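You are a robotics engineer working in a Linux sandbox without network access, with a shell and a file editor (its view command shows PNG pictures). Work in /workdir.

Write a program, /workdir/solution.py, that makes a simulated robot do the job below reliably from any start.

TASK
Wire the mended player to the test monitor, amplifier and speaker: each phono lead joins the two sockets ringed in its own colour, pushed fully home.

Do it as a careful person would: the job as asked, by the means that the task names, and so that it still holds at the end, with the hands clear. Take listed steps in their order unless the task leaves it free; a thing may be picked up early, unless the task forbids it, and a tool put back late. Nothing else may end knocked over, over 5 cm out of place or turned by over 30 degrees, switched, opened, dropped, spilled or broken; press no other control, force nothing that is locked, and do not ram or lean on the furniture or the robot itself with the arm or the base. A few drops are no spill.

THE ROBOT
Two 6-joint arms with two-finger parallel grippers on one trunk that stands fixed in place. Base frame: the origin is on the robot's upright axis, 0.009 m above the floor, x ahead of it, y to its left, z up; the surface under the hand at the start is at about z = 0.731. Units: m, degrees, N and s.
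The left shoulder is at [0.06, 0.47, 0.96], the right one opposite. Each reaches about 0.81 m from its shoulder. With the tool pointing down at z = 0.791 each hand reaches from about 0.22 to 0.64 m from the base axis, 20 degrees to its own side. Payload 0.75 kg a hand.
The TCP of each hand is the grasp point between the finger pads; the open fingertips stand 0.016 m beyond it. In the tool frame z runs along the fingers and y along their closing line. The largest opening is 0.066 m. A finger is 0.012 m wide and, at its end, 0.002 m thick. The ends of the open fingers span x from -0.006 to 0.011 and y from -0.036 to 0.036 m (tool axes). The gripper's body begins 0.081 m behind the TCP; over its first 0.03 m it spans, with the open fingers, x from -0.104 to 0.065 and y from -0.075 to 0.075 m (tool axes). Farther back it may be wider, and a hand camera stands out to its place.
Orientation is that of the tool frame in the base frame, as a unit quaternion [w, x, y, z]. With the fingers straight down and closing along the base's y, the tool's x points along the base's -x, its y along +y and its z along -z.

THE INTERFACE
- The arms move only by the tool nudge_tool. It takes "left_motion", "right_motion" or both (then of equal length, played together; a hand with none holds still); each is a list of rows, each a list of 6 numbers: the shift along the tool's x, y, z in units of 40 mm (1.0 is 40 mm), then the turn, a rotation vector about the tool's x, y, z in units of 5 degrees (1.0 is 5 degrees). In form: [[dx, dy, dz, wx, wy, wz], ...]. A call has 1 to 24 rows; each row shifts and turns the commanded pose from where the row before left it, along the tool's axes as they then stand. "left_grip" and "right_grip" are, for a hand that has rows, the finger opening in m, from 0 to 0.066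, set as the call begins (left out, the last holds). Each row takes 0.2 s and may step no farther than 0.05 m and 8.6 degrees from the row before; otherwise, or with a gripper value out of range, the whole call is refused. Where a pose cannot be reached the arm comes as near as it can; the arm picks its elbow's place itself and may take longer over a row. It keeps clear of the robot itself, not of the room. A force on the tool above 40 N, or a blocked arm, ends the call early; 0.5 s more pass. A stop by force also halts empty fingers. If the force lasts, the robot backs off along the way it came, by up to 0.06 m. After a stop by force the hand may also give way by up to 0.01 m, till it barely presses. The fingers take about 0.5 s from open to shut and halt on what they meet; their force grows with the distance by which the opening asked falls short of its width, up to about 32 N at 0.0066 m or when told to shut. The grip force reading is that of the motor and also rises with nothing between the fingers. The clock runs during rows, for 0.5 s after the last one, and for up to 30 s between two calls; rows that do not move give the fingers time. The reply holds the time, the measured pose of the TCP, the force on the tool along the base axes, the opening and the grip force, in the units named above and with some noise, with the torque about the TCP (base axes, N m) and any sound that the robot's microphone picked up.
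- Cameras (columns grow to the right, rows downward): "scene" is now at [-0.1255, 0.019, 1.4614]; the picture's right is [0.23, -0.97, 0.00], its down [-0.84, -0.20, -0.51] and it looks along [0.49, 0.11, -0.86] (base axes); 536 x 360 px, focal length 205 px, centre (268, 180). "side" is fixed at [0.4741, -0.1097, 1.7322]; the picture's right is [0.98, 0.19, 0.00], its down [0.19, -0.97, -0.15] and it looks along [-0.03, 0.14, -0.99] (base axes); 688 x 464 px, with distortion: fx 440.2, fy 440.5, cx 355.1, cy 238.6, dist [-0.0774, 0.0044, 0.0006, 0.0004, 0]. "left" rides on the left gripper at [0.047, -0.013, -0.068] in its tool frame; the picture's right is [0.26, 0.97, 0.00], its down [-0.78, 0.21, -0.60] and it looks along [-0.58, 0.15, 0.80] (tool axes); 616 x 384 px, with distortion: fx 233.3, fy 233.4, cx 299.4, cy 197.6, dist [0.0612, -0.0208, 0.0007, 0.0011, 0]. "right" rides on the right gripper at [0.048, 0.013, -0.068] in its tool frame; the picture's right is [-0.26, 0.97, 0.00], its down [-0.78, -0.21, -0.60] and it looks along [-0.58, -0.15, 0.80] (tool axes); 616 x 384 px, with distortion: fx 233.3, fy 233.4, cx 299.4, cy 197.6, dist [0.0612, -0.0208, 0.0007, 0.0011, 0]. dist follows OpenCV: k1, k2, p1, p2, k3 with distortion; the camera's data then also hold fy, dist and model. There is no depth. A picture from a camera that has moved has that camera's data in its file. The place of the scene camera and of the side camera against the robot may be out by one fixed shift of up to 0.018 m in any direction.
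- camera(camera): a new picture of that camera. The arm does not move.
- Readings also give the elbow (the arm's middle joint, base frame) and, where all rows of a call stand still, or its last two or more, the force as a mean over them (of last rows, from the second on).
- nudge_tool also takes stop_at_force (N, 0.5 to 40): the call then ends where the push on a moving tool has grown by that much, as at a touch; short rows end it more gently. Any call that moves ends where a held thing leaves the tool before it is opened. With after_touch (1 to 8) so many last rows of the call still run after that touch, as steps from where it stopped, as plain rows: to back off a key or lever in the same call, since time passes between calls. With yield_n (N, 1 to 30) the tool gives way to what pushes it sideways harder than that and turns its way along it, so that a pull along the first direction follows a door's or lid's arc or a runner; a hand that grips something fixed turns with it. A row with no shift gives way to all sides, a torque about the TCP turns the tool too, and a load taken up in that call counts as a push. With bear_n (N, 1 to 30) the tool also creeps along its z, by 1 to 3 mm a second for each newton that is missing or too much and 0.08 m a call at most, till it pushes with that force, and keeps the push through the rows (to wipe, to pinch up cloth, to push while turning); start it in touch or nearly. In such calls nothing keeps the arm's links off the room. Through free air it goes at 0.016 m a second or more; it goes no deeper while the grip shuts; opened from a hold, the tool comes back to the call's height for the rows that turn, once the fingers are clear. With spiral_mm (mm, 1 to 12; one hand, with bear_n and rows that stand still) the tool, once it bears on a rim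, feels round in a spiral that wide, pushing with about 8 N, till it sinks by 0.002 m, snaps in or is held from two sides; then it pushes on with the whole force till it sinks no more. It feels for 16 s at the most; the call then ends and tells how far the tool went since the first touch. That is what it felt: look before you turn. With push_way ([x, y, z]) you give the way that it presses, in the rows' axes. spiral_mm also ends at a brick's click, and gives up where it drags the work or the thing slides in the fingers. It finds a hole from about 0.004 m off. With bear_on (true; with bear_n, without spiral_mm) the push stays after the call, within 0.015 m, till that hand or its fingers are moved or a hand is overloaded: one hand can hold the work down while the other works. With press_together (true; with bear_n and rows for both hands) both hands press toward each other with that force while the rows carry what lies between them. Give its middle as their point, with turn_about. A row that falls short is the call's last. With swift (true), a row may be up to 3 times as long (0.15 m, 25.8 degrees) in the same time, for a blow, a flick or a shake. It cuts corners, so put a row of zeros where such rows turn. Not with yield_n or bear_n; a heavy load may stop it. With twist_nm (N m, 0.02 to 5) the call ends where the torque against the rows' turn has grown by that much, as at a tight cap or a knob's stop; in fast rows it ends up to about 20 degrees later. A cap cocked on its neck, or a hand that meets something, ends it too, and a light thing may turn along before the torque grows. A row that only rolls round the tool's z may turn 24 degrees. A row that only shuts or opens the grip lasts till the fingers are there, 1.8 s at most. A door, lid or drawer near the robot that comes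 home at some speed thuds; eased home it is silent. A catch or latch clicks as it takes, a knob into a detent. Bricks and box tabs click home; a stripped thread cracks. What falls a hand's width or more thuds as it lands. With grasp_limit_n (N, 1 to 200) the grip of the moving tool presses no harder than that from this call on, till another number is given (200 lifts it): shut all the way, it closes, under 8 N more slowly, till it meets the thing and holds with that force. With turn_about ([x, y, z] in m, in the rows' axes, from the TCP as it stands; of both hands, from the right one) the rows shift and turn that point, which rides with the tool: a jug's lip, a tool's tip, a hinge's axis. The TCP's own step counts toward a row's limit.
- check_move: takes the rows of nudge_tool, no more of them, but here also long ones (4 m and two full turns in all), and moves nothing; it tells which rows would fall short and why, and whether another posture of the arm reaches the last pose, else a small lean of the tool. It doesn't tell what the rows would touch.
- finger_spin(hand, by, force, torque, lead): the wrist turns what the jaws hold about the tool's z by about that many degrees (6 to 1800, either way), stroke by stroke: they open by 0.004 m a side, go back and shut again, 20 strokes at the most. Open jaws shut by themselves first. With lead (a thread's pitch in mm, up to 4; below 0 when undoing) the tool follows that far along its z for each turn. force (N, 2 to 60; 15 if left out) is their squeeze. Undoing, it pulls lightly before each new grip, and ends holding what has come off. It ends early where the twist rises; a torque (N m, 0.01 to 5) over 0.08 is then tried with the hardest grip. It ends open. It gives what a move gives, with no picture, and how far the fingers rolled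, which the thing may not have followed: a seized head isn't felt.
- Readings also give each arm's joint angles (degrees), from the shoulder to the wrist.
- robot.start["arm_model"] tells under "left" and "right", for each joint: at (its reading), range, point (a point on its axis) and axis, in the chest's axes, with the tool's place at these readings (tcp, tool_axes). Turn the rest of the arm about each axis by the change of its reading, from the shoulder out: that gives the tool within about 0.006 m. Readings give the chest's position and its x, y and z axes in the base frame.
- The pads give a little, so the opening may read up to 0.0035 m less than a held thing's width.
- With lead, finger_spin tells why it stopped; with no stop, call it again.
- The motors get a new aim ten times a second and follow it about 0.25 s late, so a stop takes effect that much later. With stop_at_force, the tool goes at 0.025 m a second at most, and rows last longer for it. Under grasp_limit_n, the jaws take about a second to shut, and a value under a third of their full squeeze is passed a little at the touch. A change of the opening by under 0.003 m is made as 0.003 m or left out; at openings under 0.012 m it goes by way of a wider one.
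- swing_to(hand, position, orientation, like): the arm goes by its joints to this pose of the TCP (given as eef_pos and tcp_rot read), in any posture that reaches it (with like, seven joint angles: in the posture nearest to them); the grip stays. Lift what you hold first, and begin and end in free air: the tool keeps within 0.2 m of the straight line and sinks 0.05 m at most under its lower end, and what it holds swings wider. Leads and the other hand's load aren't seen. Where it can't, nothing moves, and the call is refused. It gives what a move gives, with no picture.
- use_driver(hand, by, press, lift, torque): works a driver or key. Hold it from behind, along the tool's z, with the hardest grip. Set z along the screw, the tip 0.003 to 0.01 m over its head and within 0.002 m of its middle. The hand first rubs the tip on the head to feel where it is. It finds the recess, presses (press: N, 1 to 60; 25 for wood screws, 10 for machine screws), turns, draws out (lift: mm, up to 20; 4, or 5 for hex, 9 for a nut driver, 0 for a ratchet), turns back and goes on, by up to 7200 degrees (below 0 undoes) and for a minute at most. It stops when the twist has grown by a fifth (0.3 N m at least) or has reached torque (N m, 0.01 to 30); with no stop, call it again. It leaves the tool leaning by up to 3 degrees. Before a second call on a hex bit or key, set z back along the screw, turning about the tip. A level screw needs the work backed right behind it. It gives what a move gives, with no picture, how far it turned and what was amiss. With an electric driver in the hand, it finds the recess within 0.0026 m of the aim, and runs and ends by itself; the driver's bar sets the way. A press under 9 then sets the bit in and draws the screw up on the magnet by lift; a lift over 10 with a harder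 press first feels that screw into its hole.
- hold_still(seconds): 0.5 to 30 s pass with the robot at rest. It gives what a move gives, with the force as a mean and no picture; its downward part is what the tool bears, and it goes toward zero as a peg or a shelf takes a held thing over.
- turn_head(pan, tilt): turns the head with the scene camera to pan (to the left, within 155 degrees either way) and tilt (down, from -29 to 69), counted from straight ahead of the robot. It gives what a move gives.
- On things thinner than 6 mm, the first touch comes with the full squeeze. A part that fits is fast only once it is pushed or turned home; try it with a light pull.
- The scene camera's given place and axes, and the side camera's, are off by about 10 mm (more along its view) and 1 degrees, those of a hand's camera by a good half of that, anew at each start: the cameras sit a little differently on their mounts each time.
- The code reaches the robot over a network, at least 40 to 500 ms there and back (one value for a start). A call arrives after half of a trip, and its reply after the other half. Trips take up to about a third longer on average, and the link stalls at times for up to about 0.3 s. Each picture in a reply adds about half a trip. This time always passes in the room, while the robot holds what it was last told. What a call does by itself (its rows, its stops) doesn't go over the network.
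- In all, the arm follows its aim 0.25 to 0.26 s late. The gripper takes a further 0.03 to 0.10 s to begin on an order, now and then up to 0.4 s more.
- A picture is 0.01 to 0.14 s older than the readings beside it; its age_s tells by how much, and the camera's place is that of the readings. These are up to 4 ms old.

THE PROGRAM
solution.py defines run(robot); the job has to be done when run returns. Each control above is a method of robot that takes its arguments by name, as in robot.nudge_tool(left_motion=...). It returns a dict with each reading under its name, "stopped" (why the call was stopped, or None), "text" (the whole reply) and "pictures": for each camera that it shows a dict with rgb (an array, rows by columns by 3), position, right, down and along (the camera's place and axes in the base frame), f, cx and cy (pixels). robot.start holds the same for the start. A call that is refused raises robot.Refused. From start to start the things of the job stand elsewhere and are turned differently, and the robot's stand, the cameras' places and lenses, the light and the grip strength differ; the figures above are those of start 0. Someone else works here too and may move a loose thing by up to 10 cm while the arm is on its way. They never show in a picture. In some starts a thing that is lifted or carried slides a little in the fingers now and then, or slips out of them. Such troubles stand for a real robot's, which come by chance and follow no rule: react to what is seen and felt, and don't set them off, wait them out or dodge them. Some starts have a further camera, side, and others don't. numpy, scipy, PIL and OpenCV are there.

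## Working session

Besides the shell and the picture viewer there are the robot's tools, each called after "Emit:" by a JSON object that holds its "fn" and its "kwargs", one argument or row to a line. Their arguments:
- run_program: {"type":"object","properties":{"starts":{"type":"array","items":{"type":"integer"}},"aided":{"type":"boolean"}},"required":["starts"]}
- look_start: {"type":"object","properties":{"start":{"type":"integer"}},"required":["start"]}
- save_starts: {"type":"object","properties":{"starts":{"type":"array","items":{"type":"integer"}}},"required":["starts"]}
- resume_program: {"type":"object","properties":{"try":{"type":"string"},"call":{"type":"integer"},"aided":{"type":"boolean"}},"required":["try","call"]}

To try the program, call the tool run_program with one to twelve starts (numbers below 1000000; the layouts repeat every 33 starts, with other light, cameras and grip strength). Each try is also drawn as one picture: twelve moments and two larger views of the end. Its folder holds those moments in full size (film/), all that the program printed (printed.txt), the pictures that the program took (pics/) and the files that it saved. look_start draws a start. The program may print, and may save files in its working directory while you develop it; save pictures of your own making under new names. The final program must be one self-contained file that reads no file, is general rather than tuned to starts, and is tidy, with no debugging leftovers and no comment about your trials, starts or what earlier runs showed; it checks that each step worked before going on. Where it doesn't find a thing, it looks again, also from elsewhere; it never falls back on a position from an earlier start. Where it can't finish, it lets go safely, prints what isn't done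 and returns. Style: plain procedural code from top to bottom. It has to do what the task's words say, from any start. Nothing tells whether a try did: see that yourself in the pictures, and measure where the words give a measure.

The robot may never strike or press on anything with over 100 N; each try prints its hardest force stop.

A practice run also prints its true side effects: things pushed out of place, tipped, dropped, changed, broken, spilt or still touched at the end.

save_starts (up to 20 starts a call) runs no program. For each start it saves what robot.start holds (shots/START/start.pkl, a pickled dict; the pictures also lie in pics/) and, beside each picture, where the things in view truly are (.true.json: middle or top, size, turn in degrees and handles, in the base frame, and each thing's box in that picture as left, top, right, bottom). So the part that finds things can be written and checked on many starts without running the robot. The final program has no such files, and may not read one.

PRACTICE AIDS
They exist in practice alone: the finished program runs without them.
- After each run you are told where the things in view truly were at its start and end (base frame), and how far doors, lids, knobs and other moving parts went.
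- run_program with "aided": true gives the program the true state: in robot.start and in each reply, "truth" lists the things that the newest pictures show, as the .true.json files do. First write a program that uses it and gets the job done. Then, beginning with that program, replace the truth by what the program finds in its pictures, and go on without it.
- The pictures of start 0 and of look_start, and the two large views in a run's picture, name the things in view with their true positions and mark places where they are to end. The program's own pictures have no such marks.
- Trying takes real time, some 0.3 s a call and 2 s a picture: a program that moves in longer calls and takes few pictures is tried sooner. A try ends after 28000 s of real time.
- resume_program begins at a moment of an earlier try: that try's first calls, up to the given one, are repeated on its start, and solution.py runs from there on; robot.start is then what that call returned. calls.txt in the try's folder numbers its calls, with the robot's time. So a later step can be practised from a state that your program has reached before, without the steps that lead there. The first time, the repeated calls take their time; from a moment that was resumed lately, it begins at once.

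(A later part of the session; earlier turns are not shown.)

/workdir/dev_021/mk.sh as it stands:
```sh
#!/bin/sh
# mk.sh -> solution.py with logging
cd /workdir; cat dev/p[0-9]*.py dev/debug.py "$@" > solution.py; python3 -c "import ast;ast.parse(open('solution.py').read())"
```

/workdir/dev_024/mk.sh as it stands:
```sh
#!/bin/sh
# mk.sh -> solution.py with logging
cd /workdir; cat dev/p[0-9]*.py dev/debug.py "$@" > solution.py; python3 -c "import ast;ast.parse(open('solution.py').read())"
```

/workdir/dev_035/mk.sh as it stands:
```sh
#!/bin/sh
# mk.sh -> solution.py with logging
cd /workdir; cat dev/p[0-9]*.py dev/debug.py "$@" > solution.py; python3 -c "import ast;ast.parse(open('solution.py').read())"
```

```bash
cd /workdir && cat dev/p6_handling.py
```

```text
# ---------------------------------------------------- picking up and laying down

def way_out(hand, joints, opening):
    """The free way up from a low posture: straight up if there is room, else aslant."""
    tcp, axes = forward(hand, joints)
    ways = np.array([[x, 0, 0.045] for x in (0, -0.015, 0.015, -0.035, 0.035, 0.06)])
    return max(ways, key=lambda way: min(0.012, clearances(
        hand, np.linspace(joints, moved(hand, joints, tcp + way, axes), 5)[1:], opening).min()))


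def measure_lying(views, plug, within):
    """A lying plug as the newest of these close views shows it, or None. Older ones add depth if it has lain still."""
    shots = [(view, camera_pose(view)) for view in views]
    near = [found for found in find_plugs(views[-1], [plug["colour"]])
            if length(found["centre"] - plug["centre"]) < within and found["axis"] @ plug["axis"] > 0.9]
    spread = [0.01, 0.01, 0.0005, 0.3, 0.02, 0.3]
    newest = max((fit_plug(shots[-1:], guess, spread, (0.004, 0.003, 0.002, 0.001)) for guess in [plug] + near),
                 key=lambda fit: fit["share"])
    together = fit_plug(shots, newest, [0.01, 0.01, 0.001, 0.3, 0.01, 0.5])
    DEBUG(" look", len(near), (together["centre"] - plug["centre"]) * 1000, (together["centre"][2] - BENCH["table"]) * 1000, (together["axis"] - plug["axis"]) * 57, newest["share"], together["share"], together["halo"], views[-1]["opening"])
    seen = together if together["share"] > newest["share"] - 0.15 else newest
    sound = seen["share"] > 0.4 and seen["axis"] @ plug["axis"] > 0.9 and seen["centre"][2] > BENCH["table"] + 0.002
    return seen if sound and length(seen["centre"] - plug["centre"]) < within else None


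def in_room(view, held):
    """A held plug's centre and axis in the base frame when this picture was taken."""
    tcp, axes = corrected(view["hand"], ARM[view["hand"]]["errors"], view["joints"], view["tcp"], view["axes"])
    return tcp + axes @ held["centre"], axes @ held["axis"]


def measure_held(view, held):
    """The plug between the fingers, in the tool frame, allowing for its having slid or tilted."""
    frame, fits = plug_frame(held["axis"]), []
    for ahead, up, pitch in ((0, 0, 0), (0.005, 0, 0), (-0.005, 0, 0), (0, 0, 0.3), (0, 0, -0.3),
                             (0, 0.003, 0), (0, -0.003, 0)):
        guess = dict(held, centre=held["centre"] + [ahead, 0, up] @ frame, axis=direction(0, pitch) @ frame)
        fits.append(fit_plug([(view, ARM[view["hand"]]["mount"])], guess, [0.001, 0.0005, 0.001, 0.01, 0.05, 0.4]))
        if fits[0]["share"] > 0.8:
            break
    f = max(fits, key=lambda fit: fit["share"] + 0.12 * (fit is fits[0])); DEBUG(" held", (f["centre"] - held["centre"]) * 1000, (f["axis"] - held["axis"]) * 57, f["share"], f["halo"], len(fits))
    return max(fits, key=lambda fit: fit["share"] + 0.12 * (fit is fits[0]))


def well_held(held, lean):
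    """Whether a plug sits in the fingers squarely enough to be pushed in."""
    axes = tool_axes(0, lean)
    ahead, _, up = axes @ (held["centre"] - FINGERTIP)
    return -0.007 < ahead < 0.011 and -0.002 < up < 0.008 and (axes @ held["axis"])[0] > np.cos(np.radians(16))


def let_go(robot, hand, opening=AJAR):
    """Open the fingers and lift them away."""
    drive(robot, hand, [], opening, pause=2)
    tcp, axes = tool_pose(hand)
    step_to(robot, hand, tcp + way_out(hand, true_joints(hand), opening), axes, stride=0.012)


def fitting_pose(pick, plug):
    """The tool's pose round a plug that may be propped up at one end, tilted with it as far as there is room."""
    hand, more = pick["hand"], (tilt_of(plug) - pick["tilt"]).clip(-15, 15) * np.cos(np.radians(pick["turn"]))
    # One that hangs in the air would be squeezed out below the fingertips, so it is taken deeper.
    if plug["centre"][2] > BENCH["table"] + 0.025:
        plug = dict(plug, centre=plug["centre"] - 0.004 * UP)
    for share in (1, 0.7, 0.4, 0):
        pose = grip_pose(plug, pick["lean"] + pick["tilt"] + share * more, pick["turn"], pick["roll"])
        joints = moved(hand, pick["joints"], *pose)
        if (clearances(hand, joints, pick["opening"]).min() > 0.009 and swing(pick["joints"], joints) < 0.1
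                and length(forward(hand, joints)[0] - pose[0]) < 0.0005):
            break
    return pose


def close_in(robot, pick):
    """From above a lying plug, bring the fingers down on both sides of its barrel. Gives it as last seen, or None.

    They come down shut and open just over the barrel, so that cords which hang above it stay outside them."""
    hand, plug = pick["hand"], pick["plug"]
    drive(robot, hand, [], AJAR, pause=1)
    views = [take_picture(robot, hand)]
    seen = measure_lying(views, plug, 0.025)
    if not seen and not plug["awkward"] and not failed_grips(plug):
        return None
    plug = seen or plug
    tcp, axes = fitting_pose(pick, plug)
    drive(robot, hand, [], 0.0, pause=1)
    settle(robot, hand, tcp + 0.015 * UP, axes, 0.0025, rounds=3)
    drive(robot, hand, [], pick["opening"], pause=1)
    for within, stops in ((0.012, ((0.013, 0.001, 3), (0, 0.0015, 4))), (0.008, ((0, 0.003, 2),))):
        views.append(take_picture(robot, hand))
        plug = measure_lying(views, plug, within) or plug
        tcp, axes = fitting_pose(pick, plug)
        for height, tolerance, rounds in stops:
            if not settle(robot, hand, tcp + height * UP, axes, tolerance, rounds):
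                return plug
            DEBUG(" at", height, (tool_pose(hand)[0] - tcp - height * UP) @ plug_frame(plug["axis"]).T * 1000, ARM[hand]["force"])
    return plug


def pick_up(robot, pick):
    """Take a lying plug by its barrel and lift it. Gives how it is held, or None."""
    hand, joints = pick["hand"], pick["joints"]
    out, (tcp, axes) = way_out(hand, joints, AJAR), forward(hand, joints)
    take_turn(robot, hand)
    plug = travel(robot, hand, moved(hand, joints, tcp + out, axes), 0.0) and close_in(robot, pick)
    if not plug:
        return None
    drive(robot, hand, [], 0.0, pause=2)
    DEBUG(" shut", ARM[hand]["opening"] * 1000, ARM[hand]["force"])
    if not EMPTY < ARM[hand]["opening"] < OVERFULL:
        let_go(robot, hand, pick["opening"])
        return None
    tcp, axes = tool_pose(hand)
    held = dict(plug, centre=(plug["centre"] - tcp) @ axes * [1, 0, 1], axis=unit(plug["axis"] @ axes * [1, 0, 1]))
    step_to(robot, hand, tcp + out, axes, stride=0.012)
    if ARM[hand]["opening"] < EMPTY:
        let_go(robot, hand)
        return None
    seen = measure_held(take_picture(robot, hand), held)
    return seen if seen["share"] > 0.55 else held


def go_over(robot, spot, wary=True):
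    """Carry the held plug to just above a place where it is to lie."""
    hand, (tcp, axes) = spot["hand"], forward(spot["hand"], spot["joints"])
    above = moved(hand, spot["joints"], tcp + way_out(hand, spot["joints"], AJAR), axes)
    return travel(robot, hand, above, wary=wary)


def lay_down(robot, pick, spot, height):
    """Let the held plug go at this height over a spot or, if a cord holds it back, halfway back to where it lay."""
    hand, plug = pick["hand"], pick["plug"]
    if (ARM[hand]["snagged"] or not spot or not go_over(robot, spot)) and ARM[hand]["opening"] > SHUT:
        TRIED["snags"] += [plug["colour"]] * ARM[hand]["snagged"]
        halfway = plug["centre"] + (tool_pose(hand)[0] - plug["centre"]) * [0.5, 0.5, 0]
        spots = pick_options(dict(plug, centre=halfway), [(hand, pick["lean"], pick["turn"], pick["roll"])])
        spot = min(spots, key=lambda option: swing(pick["joints"], option["joints"]), default=pick)
        go_over(robot, spot, wary=False)
    if ARM[hand]["opening"] > SHUT:
        tcp, axes = forward(hand, spot["joints"])
        settle(robot, hand, tcp + height * UP, axes, 0.003)
    else:
        TRIED["snags"].append(plug["colour"])
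    let_go(robot, hand)


def ring_moved(view, socket):
    """Whether a picture shows a socket's ring well off its place, for the width of its device."""
    place, least = socket_pose(socket)[0], 0.15 * DEVICE_WIDTH[SOCKET_DEVICE[socket]]
    sight = unit(place - camera_pose(view)[0])
    DEBUG(" ring moved", socket, [length(np.cross(ring_position(ring) - place, sight)) * 1000 // 1 for ring in find_rings(view) if ring["colour"] == SOCKET_COLOUR[socket]])
    return any(least < length(np.cross(ring_position(ring) - place, sight)) < 0.07
               for ring in find_rings(view) if ring["colour"] == SOCKET_COLOUR[socket])


def draw_out(robot, hand, plug):
    """Draw a held lead upward till it is free. That takes the device's weight off it instead of dragging it.

    False if the device comes along, for it mustn't tilt far."""
    arm, slack, strained, given_up = ARM[hand], 0, 0, False
    watched = [socket for socket in TALL if length(plug["entry"] - socket_pose(socket)[0]) < 0.15]
    starts = reaches(hand, *over_entry(hand, plug["entry"], DRAW_RISES[0]), AJAR)
    path = [min(starts, key=lambda start: start[0] + swing(true_joints(hand), start[1]))[1]]
    if not travel(robot, hand, path[0], wary=bool(BENCH["filled"])):
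        return False
    for rise in DRAW_RISES[1:]:
        tcp, axes = over_entry(hand, plug["entry"], rise)
        if any(length(tcp - seat) > 0.36 for seat in seats(plug["colour"])):
            break
        path.append(moved(hand, path[-1], tcp, axes))
        if not drive(robot, hand, np.linspace(*path[-2:], 5)[1:] - arm["errors"][:6], pause=2):
            break
        DEBUG(" draw", rise, lag(hand) * 1000, arm["force"])
        slack = slack + 1 if lag(hand)[2] < 0.0065 and rise > plug["run"] + 0.02 else 0
        strained += lag(hand)[2] > 0.026
        given_up = strained == 5 or any(ring_moved(take_picture(robot, hand), socket) for socket in watched)
        # Near the top, slack may only mean that the other plug has slipped under the device.
        if given_up or slack == 3 and rise < 0.45:
            break
    drive(robot, hand, np.linspace(arm["aim"], path[-5:][0] - arm["errors"][:6], 12)[1:])
    return not given_up


# -------------------------------------------------------------- plugging in

# Where the pin's tip is held, from its socket: back, toward the arm's own side and up.
TO_SEE_RING = np.array([[0.019, 0.022, 0.065], [0.019, 0.035, 0.09], [0.019, -0.04, 0.07], [0.045, 0.01, 0.1]])
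TO_SEE_PLUG = np.array([[0.014, 0.024, 0.002], [0.014, -0.032, 0.002], [0.04, 0.015, 0.002]])


def push_pose(push, place, held, short):
    """The tool's pose with the held plug in line with the socket, the barrel's centre this far from the ring."""
    way = direction(socket_pose(push["socket"])[1])
    axes = tool_axes(heading_of(way), push["lean"], push["roll"])
    axes = from_rotvec(np.cross(axes @ held["axis"], way)) @ axes
    return place - short * way - axes @ held["centre"], axes


def posture_at(push, place, held, offset):
    """The posture with the pin's tip this far from its socket, or None if there is no room for it."""
    hand, (tcp, axes) = push["hand"], push_pose(push, place, held, PIN_TIP)
    way, left = axes @ held["axis"], axes[:, 1]
    joints = moved(hand, push["joints"], tcp + offset @ np.array([-way, SIDE[hand] * left, np.cross(way, left)]), axes)
    return joints if clearances(hand, joints, OVERFULL)[:len(GRIPPER)].min() > 0 else None


def views_round(robot, push, place, held, offsets):
    """Pictures, one at a time, with the held plug at these offsets from its socket."""
    hand = push["hand"]
    for offset in offsets:
        joints = posture_at(push, place, held, offset)
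        if joints is not None and travel(robot, hand, joints):
            yield take_picture(robot, hand)
        if ARM[hand]["snagged"] or ARM[hand]["opening"] < EMPTY:
            break


def line_up(robot, push, held):
    """Bring the pin just in front of its socket. Gives the socket's place and the held plug, or None."""
    hand, socket = push["hand"], push["socket"]
    for view in views_round(robot, push, socket_pose(socket)[0], held, TO_SEE_RING):
        follow_devices([view])
        expected, shots = socket_pose(socket)[0], [(view, in_room(view, held))]
        guesses = [expected] + [ring_position(ring) for ring in find_rings(view) if ring["colour"] == held["colour"]]
        fits = [fit_socket(shots, socket, guess) for guess in guesses if length(guess - expected) < 0.04]
        support, place, _ = max(fits, key=lambda fit: min(fit[0], 25))
        DEBUG(" ring", (place - expected) * 1000, support, len(guesses))
        if support >= 18:
            break
    else:
        return None
    # The plug is measured against the plain front, since the ring behind it would pass for part of it.
    for view in views_round(robot, push, place, held, TO_SEE_PLUG):
        seen = measure_held(view, held)
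        if seen["share"] > 0.55:
            break
    else:
        return None
    if not well_held(seen, push["lean"]) or posture_at(push, place, seen, [SEATED - PIN_TIP, 0, 0]) is None:
        DEBUG(" badly held", well_held(seen, push["lean"]))
        return None
    settle(robot, hand, *push_pose(push, place, seen, PIN_TIP + 0.012), 0.002)
    shots += [(near, in_room(near, seen)) for near in (view, take_picture(robot, hand))]
    place = fit_socket(shots, socket, place)[1]
    DEBUG(" ring", (place - expected) * 1000)
    settle(robot, hand, *push_pose(push, place, seen, PIN_TIP + 0.007), 0.001, rounds=10)
    return (place, seen) if ARM[hand]["opening"] > EMPTY else None


def push_home(robot, hand, home, way):
    """Push straight toward this place of the TCP, then ease off. Gives the outcome:
    "home" if the plug snapped in, "missed" if the pin didn't enter, "tipped" if the hand lurched, or else "stuck".

    The soft arm would sag under a plain push, so travel that fails to happen is turned into
    the joint deflections that give a force along the way alone."""
    arm, stride = ARM[hand], 0.002
    slopes = jacobian(hand, true_joints(hand))[:3]
    per_newton = way @ slopes / STIFFNESS
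    give = way @ slopes @ per_newton
    snaps, load, asked, steps_left, outcome = arm["snaps"], 0.0, 0.0, 12, "stuck"
    depth = (tool_pose(hand)[0] - home) @ way
    for step in range(90):
        off = tool_pose(hand)[0] - home
        gained, depth = off @ way - depth, off @ way
        ahead, *sways = (joint_step(hand, true_joints(hand), line, np.zeros(3)) for line in plug_frame(way))
        short = max(asked - gained, -load * give) if step > 1 else 0
        load += short / give
        firm = load > 27 or length(arm["force"]) > 33
        steps_left -= 4 * (arm["snaps"] > snaps) + firm
        if depth < -0.0075 and (load > 13 or abs(off[2]) > 0.0045):
            outcome = "missed"
        elif gained > 0.008 or abs(off[2]) > 0.0045:
            outcome = "tipped"
        KEEP('push', hand=hand, depth=depth + 0.011, aside=off - depth * way, way=way, est=load, snapped=arm["snaps"] > snaps)
        if outcome != "stuck" or steps_left <= 0 or depth > 0.025:
            break
        asked = 0 if firm else stride
        steer = 0.4 * (plug_frame(way)[1:] @ off * [load < 4, 1]) @ sways
        aim = arm["aim"] + (asked - short) * ahead + short / give * per_newton - steer
        if step == 0:
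            arm["preload"] = STICTION * np.clip(2 * ahead, -1, 1)
        if load > 4:
            sway = sways[step % 2] * (0.0007 + 0.00004 * load)
            done = drive(robot, hand, aim + np.outer([1, 1, -1, -1, 0], sway), pause=1)
        else:
            done = drive(robot, hand, [aim], pause=1, lead=0)
        if not done:
            break
    DEBUG(" pushed", step, depth * 1000, load, arm["force"], "home" if arm["snaps"] > snaps else outcome)
    ease_off(robot, hand)
    return "home" if arm["snaps"] > snaps else outcome


def look_at_socket(view, socket, swivel=0.1):
    """What a picture shows of a socket: "empty", "filled" or None if it is unclear.

    Also gives how far a plug stands proud, and notes where the device now is, for a push may have turned it."""
    follow_devices([view])
    (expected, yaw), camera, colour = socket_pose(socket), camera_pose(view), SOCKET_COLOUR[socket]
    way = direction(yaw)
    if any(ring["colour"] == colour and length(ring_position(ring) - expected) < 0.025 for ring in find_rings(view)):
        return "empty", 0

    def standing(place, spread):
        guesses = [dict(colour=colour, centre=place - (SEATED + run) * way, axis=way, halo=0)
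                   for run in (0, 0.005, 0.01, -0.005)]
        return max((fit_plug([(view, camera)], guess, spread) for guess in guesses), key=lambda fit: fit["share"])

    for aside in (0, 0.007, -0.007, 0.014, -0.014):
        plug = standing(expected + aside * plug_frame(way)[1], [0.005, 0.005, 0.0005, 0.03, 0.02, 0.4])
        if plug["share"] > 0.45:
            break
    else:
        DEBUG(" socket", socket, "no plug", SEAT(socket))
        return None, 0
    support, place, heading = max((fit_socket([(view, (plug["centre"], plug["axis"]))], socket, guess, swivel)
                                   for guess in (expected, plug["centre"] + SEATED * way)), key=lambda fit: fit[0])
    plug = standing(place, [0.005, 0.0003, 0.00005, 0.01, 0.005, 0.4])
    proud = (place - plug["centre"]) @ way - SEATED
    DEBUG(" socket", socket, (place - expected) * 1000, (heading - yaw) * 57.3, support, "proud", proud * 1000, plug["share"], SEAT(socket))
    if support < 15 or plug["share"] < 0.4:
        return None, 0
    turned = support > 24 and abs(heading - yaw) > 0.04
    BENCH["devices"][SOCKET_DEVICE[socket]] = device_pose(socket, place, heading if turned else yaw)
    return "filled", proud


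def grip_in_socket(robot, socket, proud):
    """Shut the fingers squarely round a plug that stands proud of its socket. Gives the hand, or None."""
    push = min(push_options(socket), key=lambda option: option["cost"], default=None)
    if not push:
        return None
    hand, leaned = push["hand"], tool_axes(0, push["lean"])
    TRIED["pushes"].append((socket, hand, push["lean"]))
    held = dict(centre=FINGERTIP + [0.003, 0, 0.004] @ leaned, axis=leaned[0])
    tcp, axes = push_pose(push, socket_pose(socket)[0], held, SEATED + proud)
    take_turn(robot, hand)
    if not travel(robot, hand, moved(hand, push["joints"], tcp + 0.035 * UP, axes), AJAR):
        return None
    look_at_socket(take_picture(robot, hand), socket)
    settle(robot, hand, *push_pose(push, socket_pose(socket)[0], held, SEATED + proud), 0.001)
    drive(robot, hand, [], 0.0, pause=2)
    DEBUG(" regrip", ARM[hand]["opening"] * 1000); take_picture(robot, hand)
    return hand


def press_in(robot, socket, proud):
    """Push a plug that is in its socket once more, and note how it then sits."""
    was_home = BENCH["filled"].pop(socket, None) == "home"
    hand = grip_in_socket(robot, socket, proud)
    BENCH["filled"][socket] = "stuck"
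    if not hand:
        return
    way, opening = direction(socket_pose(socket)[1]), ARM[hand]["opening"]
    snapped = EMPTY < opening < OVERFULL and push_home(robot, hand, tool_pose(hand)[0] + proud * way, way) == "home"
    let_go(robot, hand)
    seen, proud = look_at_socket(take_picture(robot, hand), socket)
    if seen == "empty" or not seen and opening < SHUT:
        del BENCH["filled"][socket]
    elif snapped or was_home and seen and proud < 0.001:
        BENCH["filled"][socket] = "home"


def plug_in(robot, push, held):
    """Push the held plug into its socket and let go. False if it didn't enter and is still held, or was lost."""
    hand, socket = push["hand"], push["socket"]
    way = direction(socket_pose(socket)[1])
    lined_up = line_up(robot, push, held)
    if not lined_up:
        return False
    home, axes = push_pose(push, *lined_up, SEATED)
    outcome = push_home(robot, hand, home, way)
    if outcome == "tipped":
        # Backing off with a plug that is in after all would drag the device along.
        seen = measure_held(take_picture(robot, hand), lined_up[1])
        outcome = "stuck" if seen["share"] > 0.4 and well_held(seen, push["lean"]) else "missed"
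    if outcome == "missed":
        step_to(robot, hand, tool_pose(hand)[0] - 0.02 * way, axes)
        DEBUG(" missed"); take_picture(robot, hand)
        return False
    # A device that was pushed back lies as far beyond its old place as the hand went.
    slid = max((tool_pose(hand)[0] - home) @ way - 0.003, 0)
    BENCH["devices"][SOCKET_DEVICE[socket], :2] += (lined_up[0] - socket_pose(socket)[0] + slid * way)[:2]
    let_go(robot, hand)
    BENCH["filled"][socket] = outcome
    if look_at_socket(take_picture(robot, hand), socket)[0] == "empty":
        del BENCH["filled"][socket]
    return True
```

```bash
cd /workdir && cat dev/p7_task.py; wc dev/debug.py; ls dev
```

```text
# ------------------------------------------------------------------ the job

# Where a hand looks for the sockets, round by round: its x, its y to its own side, heading and lean.
FIRST_LOOKS = (((0.3, 0.16, -60, 10), (0.3, 0.13, 0, 38), (0.3, 0.3, 0, 36)),
               ((0.34, 0.4, -10, 40), (0.34, 0.22, 20, 40), (0.34, 0.16, -25, 45)),
               ((0.28, 0.16, -40, 25), (0.28, 0.24, 0, 20), (0.32, 0.36, 25, 30)))
# Where it looks for plugs: how far from the robot to the devices (0 to 1), its y, heading and lean.
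MAT_LOOKS = (((0.5, 0.1, -90, 0), (0.5, 0.24, -90, 0)),
             ((0.5, 0.05, 0, -10), (0.5, 0.2, 0, -10), (0.3, 0.42, 0, -10), (0.5, 0.38, -90, 0)),
             ((0, 0.04, -90, 0), (0, 0.18, -90, 0), (0, 0.32, -90, 0),
              (0.8, 0.42, 0, 10), (0.8, 0.26, 0, 10), (0.8, 0.1, 0, 10)))


def look_from(robot, hand, poses):
    """A picture from one of these poses, as a list that is empty if none can be reached."""
    return [take_picture(robot, hand)] if go_to(robot, hand, poses) else []


def look_round(robot, hand, looks, rise):
    """Pictures from these places ahead of the robot. The higher the hand rises, the more steeply it looks."""
    views = []
    for x, y, heading, lean in looks:
        axes = tool_axes(np.radians(heading * SIDE[hand]), lean - 110 * rise)
        views += look_from(robot, hand, [([x, y * SIDE[hand], 0.94 + rise], axes)])
    return views


def look_at_mat(robot, hand, looks):
    """Pictures from these places over the mat, each from as low as the hand can be there."""
    views, (row_x, row_y, yaw) = [], BENCH["row"]
    for share, aside, heading, lean in looks:
        y = aside * SIDE[hand] + row_y - np.clip(row_y, -0.06, 0.16)
        x = 0.28 + share * np.clip(row_x + (row_y - y) * np.tan(yaw) - 0.36, 0, 0.42)
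        axes = tool_axes(np.radians(heading * SIDE[hand]), lean)
        views += look_from(robot, hand, [([x, y, z], axes) for z in (0.89, 0.92, 0.95)])
    return views


def look_toward(robot, hand, socket, turn, lean, back, up):
    """A picture of a socket from a little way off, as a list like that of look_from."""
    place, yaw = socket_pose(socket)
    heading = yaw + np.radians(turn * SIDE[hand])
    stands = [place - (back + more) * direction(heading) + (up + more) * UP for more in (0, 0.02, 0.04)]
    return look_from(robot, hand, [(stand, tool_axes(heading, lean)) for stand in stands])


def look_at_devices(robot, hand, swivel=0):
    """Pictures of the outermost sockets on a hand's own side, and of one near the middle of the robot."""
    stands = ((swivel, 45, 0.1, 0.07), (swivel, 35, 0.08, 0.07), (swivel - 45, 30, 0.13, 0.09),
              (swivel - 15, 40, 0.1, 0.07))
    inner = min(SOCKETS, key=lambda socket: abs(socket_pose(socket)[0][1] - 0.15 * SIDE[hand]))
    return [view for socket, stand in zip(dict.fromkeys([*SOCKETS[::SIDE[hand]][:3], inner]), stands)
            for view in look_toward(robot, hand, socket, *stand)]


def get_ready(robot):
    """Set up what is known of the arms and the bench before anything has been seen."""
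    for hand in HANDS:
        arm, picture = ARM[hand], robot.start["pictures"][hand]
        arm.update(errors=np.zeros(12), pin=FINGERTIP, snaps=0, snagged=False)
        restart_command(hand, robot.start)
        mount = (picture["position"] - arm["tcp"]) @ arm["axes"], arm["axes"].T @ picture_axes(picture)
        arm.update(given_mount=mount, mount=mount)
    # Till the devices have been seen, the arms keep above them, as if the mat lay level with the tallest.
    BENCH.update({"devices": [], "row": np.zeros(3), "table": 0.96, "filled": {}, "at work": "right"})


def survey(robot):
    """Find the sockets, and calibrate the cameras and the arms on them. False if the devices aren't found."""
    views = {hand: [] for hand in HANDS}

    def rings():
        return [ring for hand in HANDS for view in views[hand] for ring in find_rings(view)]

    for looks in FIRST_LOOKS:
        for hand in sorted(HANDS, key=lambda hand: abs(ARM[hand]["tcp"][1])):
            views[hand] += look_round(robot, hand, looks, 0.07)
            fit_mount(hand, views[hand])
        if guess_bench(rings()):
            break
    else:
        return False
    calibrate(rings(), 0.08)
    calibrate(rings(), 0.04)
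    for swivel in (0, 20, -20):
        for hand in HANDS:
            take_turn(robot, hand)
            views[hand] += look_round(robot, hand, FIRST_LOOKS[0], 0.0)
            views[hand] += look_at_devices(robot, hand, swivel) + look_at_mat(robot, hand, MAT_LOOKS[0])
            fit_mount(hand, views[hand])
        found = {SOCKET_DEVICE[socket] for _, socket in calibrate(rings(), 0.04)}
        for h in HANDS: DEBUG(h, len(views[h]), ARM[h]['errors'] * np.repeat([57.3, 57.3, 1000, 57.3], 3), (ARM[h]['mount'][0] - ARM[h]['given_mount'][0]) * 1000)
        if len(found) == len(DEVICE_NAMES):
            return True
    return False


def distinct(sightings, wanted):
    """The first of these sightings that are of different plugs, up to the wanted number of each colour."""
    plugs = []
    for plug in sightings:
        gaps = [length(plug["centre"] - other["centre"]) for other in plugs if other["colour"] == plug["colour"]]
        if len(gaps) < wanted[plug["colour"]] and min(gaps, default=1) > 0.014:
            plugs.append(plug)
    return plugs


def scan(robot, views):
    """Add to these views from one place after another till every loose plug has been seen."""
    wanted = collections.Counter(SOCKET_COLOUR[socket] for socket in SOCKETS if socket not in BENCH["filled"])
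    first, second = hands_in_turn()
    sightings = [plug for view in views for plug in find_plugs(view, wanted)]
    for stage, hand in enumerate((first, second, second, first, first, second)):
        take_turn(robot, hand)
        fresh = look_at_mat(robot, hand, MAT_LOOKS[stage // 2])
        views += fresh
        follow_devices(views)
        sightings += [plug for view in fresh for plug in find_plugs(view, wanted)]
        sightings.sort(key=lambda plug: plug["doubt"])
        # Where a pick has failed, the plug may not lie flat as one picture makes it seem.
        plugs = distinct([plug for plug in sightings if not failed_grips(plug)], wanted)
        if stage in (3, 5):
            for colour in (wanted - collections.Counter(plug["colour"] for plug in plugs)).elements():
                plugs += search_space(views, colour, plugs, 0.12 if stage == 3 else 0)
        if len(plugs) == wanted.total() and (stage or BENCH["filled"]):
            break
    plugs, top, grid = distinct(plugs + sightings, wanted), top_view(views), mat_grid(0.003)
    cords = np.max([thin_image(top, colour, 9) for colour in COLOURS], 0) > 0.08
    BENCH["clutter"] = grid[cords & (gap_to_devices(grid) > 0.01)][::2]
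    for plug in plugs:
        plug["entry"], plug["run"] = cord_entry(top, plug)
        plug["risky"] = plug["entry"] is not None and from_side(plug["entry"])
    DEBUG("scan", len(plugs), "of", wanted.total(), " ".join("%s(%.0f,%.0f,%.0f%s%s%s)" % (p["colour"][0], *p["centre"][:2] * 1000, heading_of(p["axis"]) * 57.3, " c%.1f" % p["crowded"] if p["crowded"] > 0.05 else "", " u%.2f" % p["run"] if p["run"] < 0.4 else "", " A" * p["awkward"]) for p in plugs))
    return plugs


def put_back(robot, plugs, pick):
    """Lay down a plug that may have tipped in the fingers, well away from devices that may have shifted.

    It goes in front of its own sockets, for a lead that gets hooked on a distant one is too short to reach them."""
    hand, colour = pick["hand"], pick["plug"]["colour"]
    if ARM[hand]["opening"] > SHUT:
        middle = np.mean([socket_pose(socket)[0] for socket in SOCKETS if SOCKET_COLOUR[socket] == colour], 0)
        near = middle - 0.16 * direction(BENCH["row"][2])
        spot = free_spot([dict(pick, joints=true_joints(hand))], plugs, open_pushes(), near, 0.16)[2]
        DEBUG(" put back", spot and describe(spot), middle * 1000)
        lay_down(robot, pick, spot, 0.02)


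def do_job(robot, plugs, pick, target):
    """Take a plug to its socket or to a better place to lie; with no target, draw its lead free."""
    hand, plug, snags = pick["hand"], pick["plug"], len(TRIED["snags"])
    DEBUG("=====", *describe(pick), "->", *(describe(target) if target else ["DRAW"]))
    held = pick_up(robot, pick)
    if not held:
        TRIED["picks"].append((plug["centre"], (hand, pick["turn"])))
        DEBUG("FAILED pick")
        return
    TRIED["picks"] = [entry for entry in TRIED["picks"] if length(entry[0] - plug["centre"]) > 0.02]
    TRIED["moves"].append(plug["colour"])
    TRIED["propped"] += [plug["colour"]] * plug["awkward"]
    ARM[hand]["pin"] = held["centre"] + PIN_TIP * held["axis"]
    if not target:
        TRIED["draws"].append(plug["colour"])
        TRIED["snags"] = [colour for colour in TRIED["snags"] if colour != plug["colour"]]
        if draw_out(robot, hand, plug):
            put_back(robot, plugs, pick)
        else:
            DEBUG("FAILED draw")
            TRIED["snags"].append(plug["colour"])
            lay_down(robot, pick, pick, 0.02)
    elif "socket" not in target:
        lay_down(robot, pick, target, 0.002 + 0.025 * abs(plug["axis"][2]))
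    elif not plug_in(robot, target, held):
        TRIED["pushes"].append((target["socket"], hand, target["lean"]))
        DEBUG("FAILED push")
        put_back(robot, plugs, pick)
    ARM[hand]["pin"] = FINGERTIP
    if not target or len(TRIED["snags"]) > snags:
        follow_devices(look_at_devices(robot, hand))
    elif BENCH["filled"].get(target.get("socket")) == "stuck":
        check_socket(robot, target["socket"])


def check_socket(robot, socket):
    """Look at a socket aslant, note what is in it, and press in a plug that stands proud. Gives the views."""
    hand, views = "left" if socket_pose(socket)[0][1] > 0 else "right", []
    state, seen, proud = BENCH["filled"].get(socket), None, 0
    take_turn(robot, hand)
    for turn in (-50, 45, 0, -25, 20):
        for view in look_toward(robot, hand, socket, turn, 25, 0.075, 0.045):
            seen, proud = look_at_socket(view, socket, swivel=0.001)
            views.append(view)
        DEBUG(" check", socket, turn, seen)
        if seen:
            break
    if seen == "empty":
        BENCH["filled"].pop(socket, None)
    elif state == "stuck" or seen and (proud > 0.005 or not state):
        press_in(robot, socket, max(proud, 0.003))
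    return views


def unfinished():
    return [socket for socket in SOCKETS if BENCH["filled"].get(socket) != "home"]


def stand_down(robot):
    """After an error, let go of any plug just over the mat."""
    reply = robot.hold_still(seconds=1)
    for hand in HANDS:
        restart_command(hand, reply)
        if SHUT < ARM[hand]["opening"] < OVERFULL:
            tcp, axes = tool_pose(hand)
            step_to(robot, hand, tcp - max(tcp[2] - BENCH["table"] - 0.06, 0) * UP, axes)
            let_go(robot, hand)
        ARM[hand]["pin"] = FINGERTIP


def wire_up(robot):
    """Do one job after another, looking afresh before each, till a check finds every plug home."""
    checks, views = 0, []
    for _ in range(44):
        plugs = scan(robot, views) if len(BENCH["filled"]) < len(SOCKETS) else []
        draw, views = choose_draw(plugs), []
        pick, target = (draw, None) if draw else choose_job(plugs)
        if pick:
            do_job(robot, plugs, pick, target)
            continue
        for socket in SOCKETS if BENCH["at work"] == "left" else SOCKETS[::-1]:
            views += check_socket(robot, socket)
        checks += 1
        if checks == 3 or not unfinished():
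            break


def run(robot):
    """Wire up the devices, leave the hands clear, and tell what isn't done."""
    get_ready(robot)
    surveyed = False
    for _ in range(3):
        try:
            surveyed = surveyed or survey(robot)
            if surveyed:
                wire_up(robot)
            else:
                print("The sockets of the four devices could not be found.")
            break
        except (robot.Refused, ValueError, cv2.error) as error:
            print("A step was broken off:", error)
            DEBUG(_tb.format_exc())
            stand_down(robot)
    for hand in hands_in_turn():
        park(robot, hand)
    for socket in unfinished():
        print(f"Not done: no plug is home in the {DEVICE_NAMES[SOCKET_DEVICE[socket]]}'s "
              f"{SOCKET_COLOUR[socket]} socket.")
    DEBUG("RESULT", BENCH["filled"])
  47  316 2590 dev/debug.py
brief.sh
cases.py
debug.py
devs.py
e1.py
e2.py
e3.py
e4.py
e5.py
ed.py
final.py
layouts.py
lib0.py
lint.py
load.py
mk.sh
mock.py
p1_base.py
p2_vision.py
p3_plugs.py
p4_moves.py
p5_plan.py
p6_handling.py
p7_task.py
part.sh
pushes.py
show.py
stands.py
sum.sh
vis0.py
w.sh
x_dir.py
x_draw.py
x_e1.py
x_pull.py
x_res.py
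x_survey.py
x_watch.py
```

```bash
cd /workdir && cat dev/debug.py; cat dev/x_survey.py; sed -n '/^def fit_mount/,/^def follow_devices/p' dev/p2_vision.py
```

```text
# ---- dev-only logging
import time as _tm, pickle as _pk, traceback as _tb
np.set_printoptions(precision=1, suppress=True, linewidth=200)
LOG = []; TRUTH = {}; NCALL = [0]
def DEBUG(*a): print('[%d]' % NCALL[0], *[round(float(x), 3) if isinstance(x, (float, np.floating)) else x for x in a])
def KEEP(kind, **k):
    import copy
    LOG.append(dict(kind=kind, call=NCALL[0], arm=copy.deepcopy(ARM), bench=copy.deepcopy({a: b for a, b in BENCH.items() if a not in ('clutter',)}), truth=TRUTH.get('all'), **k))
_V = [0]
def VARIANT():
    _V[0] += 1; return 27
def SEAT(socket):
    T = TRUTH.get('all') or []
    d = [t for t in T if DEVICE_NAMES[SOCKET_DEVICE[socket]] in t['name']]
    if not d: return ''
    F = plug_frame(direction(np.radians(d[0]['yaw'] + 90)))
    P = [((np.array(t['centre']) - d[0]['centre']) @ F.T - [-[.1014, .105, .105, .1045][SOCKET_DEVICE[socket]], SOCKET_OFFSET[socket], 0.036 - d[0]['size'][2] / 2], t['tilt']) for t in T if t['name'] == SOCKET_COLOUR[socket] + ' phono plug']
    if not P: return ''
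    p = min(P, key=lambda p: length(p[0]))
    return 'TRUE %s tilt %d' % (p[0] * 1000, p[1])
class _R:
    def __init__(s, r): s._r = r; s.start = r.start; s.Refused = r.Refused
    def __getattr__(s, n):
        f = getattr(s._r, n)
        def g(**k):
            r = f(**k); NCALL[0] += 1
            if NCALL[0] > 1900: raise RuntimeError('too long')
            if n == 'camera':
                TRUTH['all'] = r.get('truth'); TRUTH['raw'] = r['pictures'][k['camera']]['rgb']
            else:
                extra = [l for l in r['text'].split('\n') if l and not l.startswith(('left_', 'right_', 'chest', 'head', 't:', 'left joints allow', 'right joints allow', 'stops so far'))]
                if r.get('stopped') or extra: DEBUG('  !!', r.get('stopped'), extra)
            return r
        return g
_tp = take_picture
def take_picture(robot, hand):
    v = _tp(robot, hand); v['id'] = NCALL[0]
    KEEP('view', view={k: x for k, x in v.items() if k != 'rgb'}, scale=float(v['rgb'].mean() / TRUTH['raw'].mean()))
    return v
_run = run
def run(robot):
    try: _run(_R(robot))
    except Exception: print(_tb.format_exc())
    DEBUG('cpu', _tm.process_time()); KEEP('end'); _pk.dump(LOG, open('log.pkl', 'wb')); print(' ' * 3000)
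def describe(o): return "%s %s/%s/%s c%.1f q%s" % (o["hand"], o["lean"], o.get("turn"), o["roll"], o["cost"], np.degrees(o["joints"]).round().astype(int)), o.get("socket") if "socket" in o else (o["plug"]["colour"], (o["plug"]["centre"][:2] * 1000).round().tolist(), round(heading_of(o["plug"]["axis"]) * 57.3))
_cal = calibrate
def calibrate(rings, tol):
    before = BENCH['devices'].copy(); p = _cal(rings, tol)
    DEBUG(' sockets', np.bincount([s for _, s in p], minlength=8), 'guess', before[1] * [1000, 1000, 57.3], 'devices', (BENCH['devices'] * [1000, 1000, 57.3]).round().astype(int).tolist(), BENCH['table'] * 1000)
    return p
def wire_up(robot):
    scan(robot, [])
def unfinished(): return []
def fit_mount(hand, views):
    """Find where the camera really sits on the hand from the outline of the black fingers."""
    view, (position, axes) = views[0], ARM[hand]["given_mount"]
    image = cv2.GaussianBlur(np.mean([np.minimum(v["rgb"][..., 1], 1) for v in views], 0), (0, 0), 0.8)
    points, ways = finger_outline(view["opening"])

    def mount(change):
        return position + change[:3], from_rotvec(change[3:]) @ axes

    normals = unit(pixels(view, (position, axes), points + 1e-4 * ways) - pixels(view, (position, axes), points))
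    normals = normals[:, ::-1] * [1, -1]
    shifts = np.array(list(itertools.product(np.arange(-0.015, 0.0151, 0.0015), repeat=3)))
    outlines = pixels(view, (position, axes), points - shifts[:, None])
    contrast = (sample(image, outlines + 4 * normals) - sample(image, outlines - 4 * normals)).mean(1)
    change = np.r_[shifts[np.argmax(contrast - 100 * length(shifts) ** 2)], 0, 0, 0]
    for reach in (6, 4, 3, 3):
        found, _ = find_edges(-image, pixels(view, mount(change), points), normals, reach)
        change = least_squares(
            lambda x: np.r_[((pixels(view, mount(x), points) - found) * normals).sum(1), x[3:] / 0.01],
            change, loss="cauchy", f_scale=reach / 6, x_scale="jac").x
    ARM[hand]["mount"] = mount(change)


# ------------------------------------------------------------- the sockets

def ellipse_points(ellipse):
    """Points round an OpenCV ellipse, their normals and the matrix that maps it to the unit circle."""
    turn = np.linspace(0, 2 * np.pi, 48, endpoint=False)
    circle = np.c_[np.cos(turn), np.sin(turn)]
    shape = about("z", np.radians(ellipse[2]))[:2, :2] * np.array(ellipse[1]) / 2
    return ellipse[0] + circle @ shape.T, unit(circle @ np.linalg.inv(shape)), np.linalg.inv(shape)


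def ring_outline(image, contour):
    """The exact outline of a blob if it is an ellipse with a dark middle."""
    if len(contour) < 20 or cv2.contourArea(contour, True) > -30:
        return None
    ellipse = cv2.fitEllipse(contour)
    short, long = sorted(ellipse[1])
    if not (short > 6 and long < 150 and abs(4 * cv2.contourArea(contour) / (np.pi * short * long) - 1) < 0.05):
        return None
    found, _ = find_edges(image, *ellipse_points(ellipse)[:2], 3)
    ellipse = cv2.fitEllipse(found.astype(np.float32))
    points, _, to_circle = ellipse_points(ellipse)
    spokes = found - ellipse[0]
    scatter = np.std(length(spokes) * (1 - 1 / length(spokes @ to_circle.T)))
    middle, band = sample(image, ellipse[0] + np.multiply.outer([0, 0.6], spokes))
    return points[::4] if scatter < 0.13 + 0.003 * long and middle[0] < 0.9 * np.percentile(band, 30) else None


def find_rings(view):
    """The coloured socket rings in a picture, as lines of sight to their outlines."""
    if "rings" in view:
        return view["rings"]
    rings = view["rings"] = []
    readings = {key: view[key] for key in ("hand", "joints", "tcp", "axes")}
    for colour in COLOURS:
        image, middles = strength(view["rgb"], colour), []
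        for level in (0.9, 0.65, 0.45, 0.3, 0.2, 0.12):
            for contour in cv2.findContours(np.uint8(image > level), cv2.RETR_LIST, cv2.CHAIN_APPROX_NONE)[0]:
                outline = ring_outline(image, contour)
                if outline is not None and all(length(outline.mean(0) - middle) > 5 for middle in middles):
                    middles.append(outline.mean(0))
                    rings.append(dict(colour=colour, view=readings, rays=rays(view, outline)))
    return rings


def ring_position(ring):
    """A ring's rough place, from its direction and apparent size."""
    position, axes = camera_pose(ring["view"])
    sights = unit(ring["rays"])
    spread = np.sqrt(2 * np.linalg.eigvalsh(np.cov(sights.T, bias=True))[-1])
    return position + axes @ unit(sights.mean(0)) * RING_RADIUS / spread


def ring_misfit(position, axes, sights, centre, yaw):
    """How far lines of sight pass from the outline of upright rings, in milliradians."""
    normal = np.stack([np.cos(yaw), np.sin(yaw), 0 * yaw], -1)[..., None, :]
    sights = sights @ np.swapaxes(axes, -1, -2)
    toward = (centre - position)[..., None, :]
    facing = np.maximum((sights * normal).sum(-1, keepdims=True), 0.02)
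    depth = (toward * normal).sum(-1, keepdims=True) / facing
    spokes = depth * sights - toward
    slope = (unit(spokes) - normal * (unit(spokes) * sights).sum(-1, keepdims=True) / facing) @ axes[..., :2]
    return 1000 * (length(spokes) - RING_RADIUS) / length(slope * depth)


def ring_pose(ring):
    """A ring's place and its socket's heading, or None if it is too far off or not at the height of the sockets."""
    eye, axes = camera_pose(ring["view"])
    x = least_squares(lambda x: ring_misfit(eye, axes, ring["rays"], x[:3], x[3]),
                      np.r_[ring_position(ring), BENCH["row"][2]], x_scale="jac", max_nfev=20).x
    place = eye + (x[:3] - eye) * (BENCH["height"] - eye[2]) / (x[2] - eye[2])
    sound = length(place - eye) < 0.25 and length(place - x[:3]) < 0.02 and abs(x[3] - BENCH["row"][2]) < 0.9
    return (place, x[3]) if sound else None


def socket_places(devices, height):
    x, y, yaw = devices[SOCKET_DEVICE].T
    return np.c_[x - SOCKET_OFFSET * np.sin(yaw), y + SOCKET_OFFSET * np.cos(yaw), np.full(len(x), height)]


def socket_pose(socket):
    """The middle of a socket's ring, and the heading along which a plug goes in."""
    return socket_places(BENCH["devices"], BENCH["height"])[socket], BENCH["devices"][SOCKET_DEVICE[socket], 2]


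def device_pose(socket, place, yaw):
    """Where a device stands if its socket has this pose."""
    return np.r_[place[:2] + SOCKET_OFFSET[socket] * np.array([np.sin(yaw), -np.cos(yaw)]), yaw]


def match_rings(rings, places, tolerance):
    """Pairs of a ring and the socket of its colour that lies within the tolerance."""
    pairs = []
    for ring in rings:
        distances = length(places - ring_position(ring)) + (np.array(SOCKET_COLOUR) != ring["colour"])
        if distances.min() < tolerance:
            pairs.append((ring, distances.argmin()))
    return pairs


def guess_bench(rings):
    """Place a straight row of devices where it best explains the rings. False if they show too few sockets."""
    positions = np.array([ring_position(ring) for ring in rings])
    unlike = np.array([np.array(SOCKET_COLOUR) != ring["colour"] for ring in rings], bool)
    guesses = []
    for yaw, (ring, socket) in itertools.product(np.radians(np.arange(-60, 61, 5)), np.argwhere(~unlike)):
        row, height = np.outer(DEVICE_PLACE, direction(yaw + np.pi / 2)) + [0, 0, yaw], positions[ring, 2]
        row[:, :2] += (positions[ring] - socket_places(row, height)[socket])[:2]
        distances = length(socket_places(row, height) - positions[:, None]) + unlike
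        guesses.append((distances.min(1).clip(0.02, 0.08).sum(), row, height))
    best = cheapest(guesses)
    if not best or len({socket for _, socket in match_rings(rings, socket_places(*best[1:]), 0.08)}) < 5:
        return False
    BENCH["devices"], BENCH["height"] = best[1:]
    return True


def calibrate(rings, tolerance):
    """Fit the devices' places and both arms' joint offsets to all the rings seen. Gives the matches."""
    pairs = match_rings(rings, socket_places(BENCH["devices"], BENCH["height"]), tolerance)
    seen = {hand: [np.array(column) for column in zip(*[
        (ring["view"]["joints"], ring["view"]["tcp"], ring["view"]["axes"], ring["rays"], socket)
        for ring, socket in pairs if ring["view"]["hand"] == hand])] for hand in HANDS}
    arm_spread = np.r_[np.radians([1, 0.6, 0.6, 2.5, 2.5, 2.5]), 0.004, 0.004, 0.002, 0.01, 0.01, 0.01]
    row_spread = np.array([[0.02, 0.02, 0.15], [1, 1, 1], [0.002, 0.002, 0.005], [0.02, 0.02, 0.15]])

    def misfit(x, exact):
        devices, arms = x[:12].reshape(4, 3), x[13:].reshape(2, -1)
        off_row = (devices - devices[1]) @ about("z", devices[1, 2]) - np.outer(DEVICE_PLACE, [0, 1, 0])
        # The readings are about right with the tool pointing down, so their shift makes up for the wrist's offset.
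        parts = [(arms - np.outer(WRIST_TO_TCP * arms[:, 4], np.eye(12)[6])) / arm_spread, off_row / row_spread]
        for hand, arm in zip(HANDS, arms):
            if seen[hand]:
                joints, tcp, axes, sights, sockets = seen[hand]
                tcp, axes = corrected(hand, arm, joints, tcp, axes)
                position, axes = tcp + axes @ ARM[hand]["mount"][0], axes @ ARM[hand]["mount"][1]
                centres = socket_places(devices, x[12])[sockets]
                if exact:
                    parts.append(ring_misfit(position, axes, sights, centres, devices[SOCKET_DEVICE[sockets], 2]) / 4)
                else:
                    parts.append(200 * (unit((centres - position)[:, None] @ axes)[:, 0] - unit(sights.mean(1))))
        return np.concatenate([part.ravel() for part in parts])

    x = np.concatenate([BENCH["devices"].ravel(), [BENCH["height"]]] + [ARM[hand]["errors"] for hand in HANDS])
    for exact, loss, scale in ((False, "soft_l1", 2), (True, "soft_l1", 2), (True, "cauchy", 0.7)):
        x = least_squares(misfit, x, args=(exact,), loss=loss, f_scale=scale, x_scale="jac", max_nfev=30).x
    BENCH.update(devices=x[:12].reshape(4, 3), row=x[3:6].copy(), height=x[12], table=x[12] - SOCKET_HEIGHT)
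    for hand, arm in zip(HANDS, x[13:].reshape(2, -1)):
        ARM[hand]["errors"] = arm
    DEBUG("calibrate", len(rings), len(pairs), np.sqrt(np.mean(misfit(x, True)[36:] ** 2)))
    return pairs


def follow_devices(views):
```

```bash
cd /workdir && sh dev/mk.sh && sed -i 's/NCALL\[0\] > 1900/NCALL[0] > 560/' solution.py && cat dev/brief.sh
```

```text
#!/bin/sh
# brief.sh RUN:START
grep -E "=====|FAILED|pushed|RESULT|Trace|Error|route|off posture|neck|badly|!! [^N]|out of reach|cpu|thud|snag|device|resync|held back" /workdir/runs/$(echo $1 | sed 's/:/_start/')/printed.txt | sed -E 's/ q\[[^]]*\]//g; s/ +/ /g; s/\.0([],])/\1/g' | tr -d "'" | cut -c1-${2:-130}
```

Emit:
{"fn": "run_program", "kwargs": {
  "starts": [9946,9940],
  "aided": true
}}

```text
start 9946: the program ran to its end; ended at 1425 s after 561 calls; force stops 4, the hardest at 60 N; side effects: red phono a is still touched; picture: runs/054_start9946/film.png
truly, at the start (base frame, m): yellow phono lead middle [0.332, 0.154, 0.751]; yellow phono plug middle [0.322, 0.015, 0.755], turned 4.0 degrees; yellow phono plug middle [0.366, 0.019, 0.755], turned 1.0 degrees; white phono lead middle [0.438, 0.24, 0.751]; white phono plug middle [0.44, 0.101, 0.755], turned -169.0 degrees; white phono plug middle [0.483, 0.108, 0.755], turned 6.0 degrees; red phono lead middle [0.504, -0.282, 0.752]; red phono plug middle [0.43, -0.166, 0.755], turned 27.0 degrees; red phono plug middle [0.471, -0.146, 0.755], turned 23.0 degrees; blue phono lead middle [0.431, -0.293, 0.752]; blue phono plug middle [0.326, -0.199, 0.755], turned -141.0 degrees; blue phono plug middle [0.362, -0.174, 0.755], turned -143.0 degrees; test amplifier middle [0.623, -0.192, 0.792], turned -86.0 degrees; test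 speaker middle [0.636, -0.382, 0.85], turned -86.0 degrees; test monitor middle [0.583, 0.291, 0.845], turned -86.0 degrees; mended player middle [0.604, 0.062, 0.783], turned -86.0 degrees
truly, at the end (base frame, m): yellow phono lead middle [0.332, 0.154, 0.751]; yellow phono plug middle [0.322, 0.015, 0.755], turned 4.0 degrees; yellow phono plug middle [0.366, 0.019, 0.755], turned 1.0 degrees; white phono lead middle [0.438, 0.24, 0.751]; white phono plug middle [0.44, 0.101, 0.755], turned -169.0 degrees; white phono plug middle [0.483, 0.108, 0.755], turned 6.0 degrees; red phono lead middle [0.324, -0.234, 0.829]; red phono plug middle [0.331, -0.146, 0.994], turned 108.0 degrees; red phono plug middle [0.337, -0.226, 0.755], turned 59.0 degrees; blue phono lead middle [0.439, -0.28, 0.751]; blue phono plug middle [0.306, -0.227, 0.756], turned -170.0 degrees; blue phono plug middle [0.344, -0.202, 0.755], turned 38.0 degrees; test monitor middle [0.583, 0.291, 0.845], turned -86.0 degrees; test amplifier middle [0.604, -0.183, 0.792], turned -95.0 degrees; blue cloth middle [0.495, 0.675, 0.769], its own corners [[0.628, 0.636, 0.749], [0.577, 0.708, 0.749], [0.426, 0.733, 0.749], [0.37, 0.585, 0.771]], 28% lying open; mended player middle [0.602, 0.069, 0.783], turned -87.0 degrees

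start 9940: the program ran to its end; ended at 1025 s after 561 calls; force stops 2, the hardest at 52 N; side effects: none; picture: runs/054_start9940/film.png
truly, at the start (base frame, m): yellow phono lead middle [0.391, 0.311, 0.748]; yellow phono plug middle [0.283, 0.223, 0.751], turned -42.0 degrees; yellow phono plug middle [0.316, 0.194, 0.751], turned -46.0 degrees; white phono lead middle [0.496, 0.213, 0.748]; white phono plug middle [0.391, 0.121, 0.751], turned 142.0 degrees; white phono plug middle [0.424, 0.093, 0.751], turned 147.0 degrees; red phono lead middle [0.311, -0.213, 0.749]; red phono plug middle [0.314, -0.075, 0.751], turned 171.0 degrees; red phono plug middle [0.358, -0.081, 0.751], turned 170.0 degrees; blue phono lead middle [0.285, -0.325, 0.748]; blue phono plug middle [0.28, -0.186, 0.751], turned 173.0 degrees; blue phono plug middle [0.324, -0.191, 0.751], turned 176.0 degrees; test amplifier middle [0.541, -0.219, 0.789], turned -94.0 degrees; test speaker middle [0.516, -0.415, 0.847], turned -97.0 degrees; mended player middle [0.56, 0.035, 0.78], turned -94.0 degrees; test monitor middle [0.574, 0.265, 0.842], turned -94.0 degrees
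truly, at the end (base frame, m): yellow phono lead middle [0.381, 0.173, 0.753]; yellow phono plug middle [0.259, 0.235, 0.752], turned -96.0 degrees; yellow phono plug middle [0.311, 0.114, 0.752], turned 36.0 degrees; white phono lead middle [0.399, 0.138, 0.765]; white phono plug middle [0.456, 0.028, 0.781], turned 84.0 degrees; white phono plug middle [0.34, 0.128, 0.753], turned 159.0 degrees; red phono lead middle [0.311, -0.213, 0.749]; red phono plug middle [0.314, -0.075, 0.751], turned 171.0 degrees; red phono plug middle [0.358, -0.081, 0.751], turned 170.0 degrees; blue phono lead middle [0.285, -0.325, 0.748]; blue phono plug middle [0.28, -0.186, 0.751], turned 173.0 degrees; blue phono plug middle [0.324, -0.191, 0.751], turned 176.0 degrees; test monitor middle [0.564, 0.254, 0.842], turned -91.0 degrees; test speaker middle [0.516, -0.415, 0.847], turned -97.0 degrees; mended player middle [0.562, 0.035, 0.78], turned -94.0 degrees; test amplifier middle [0.541, -0.219, 0.789], turned -94.0 degrees
```

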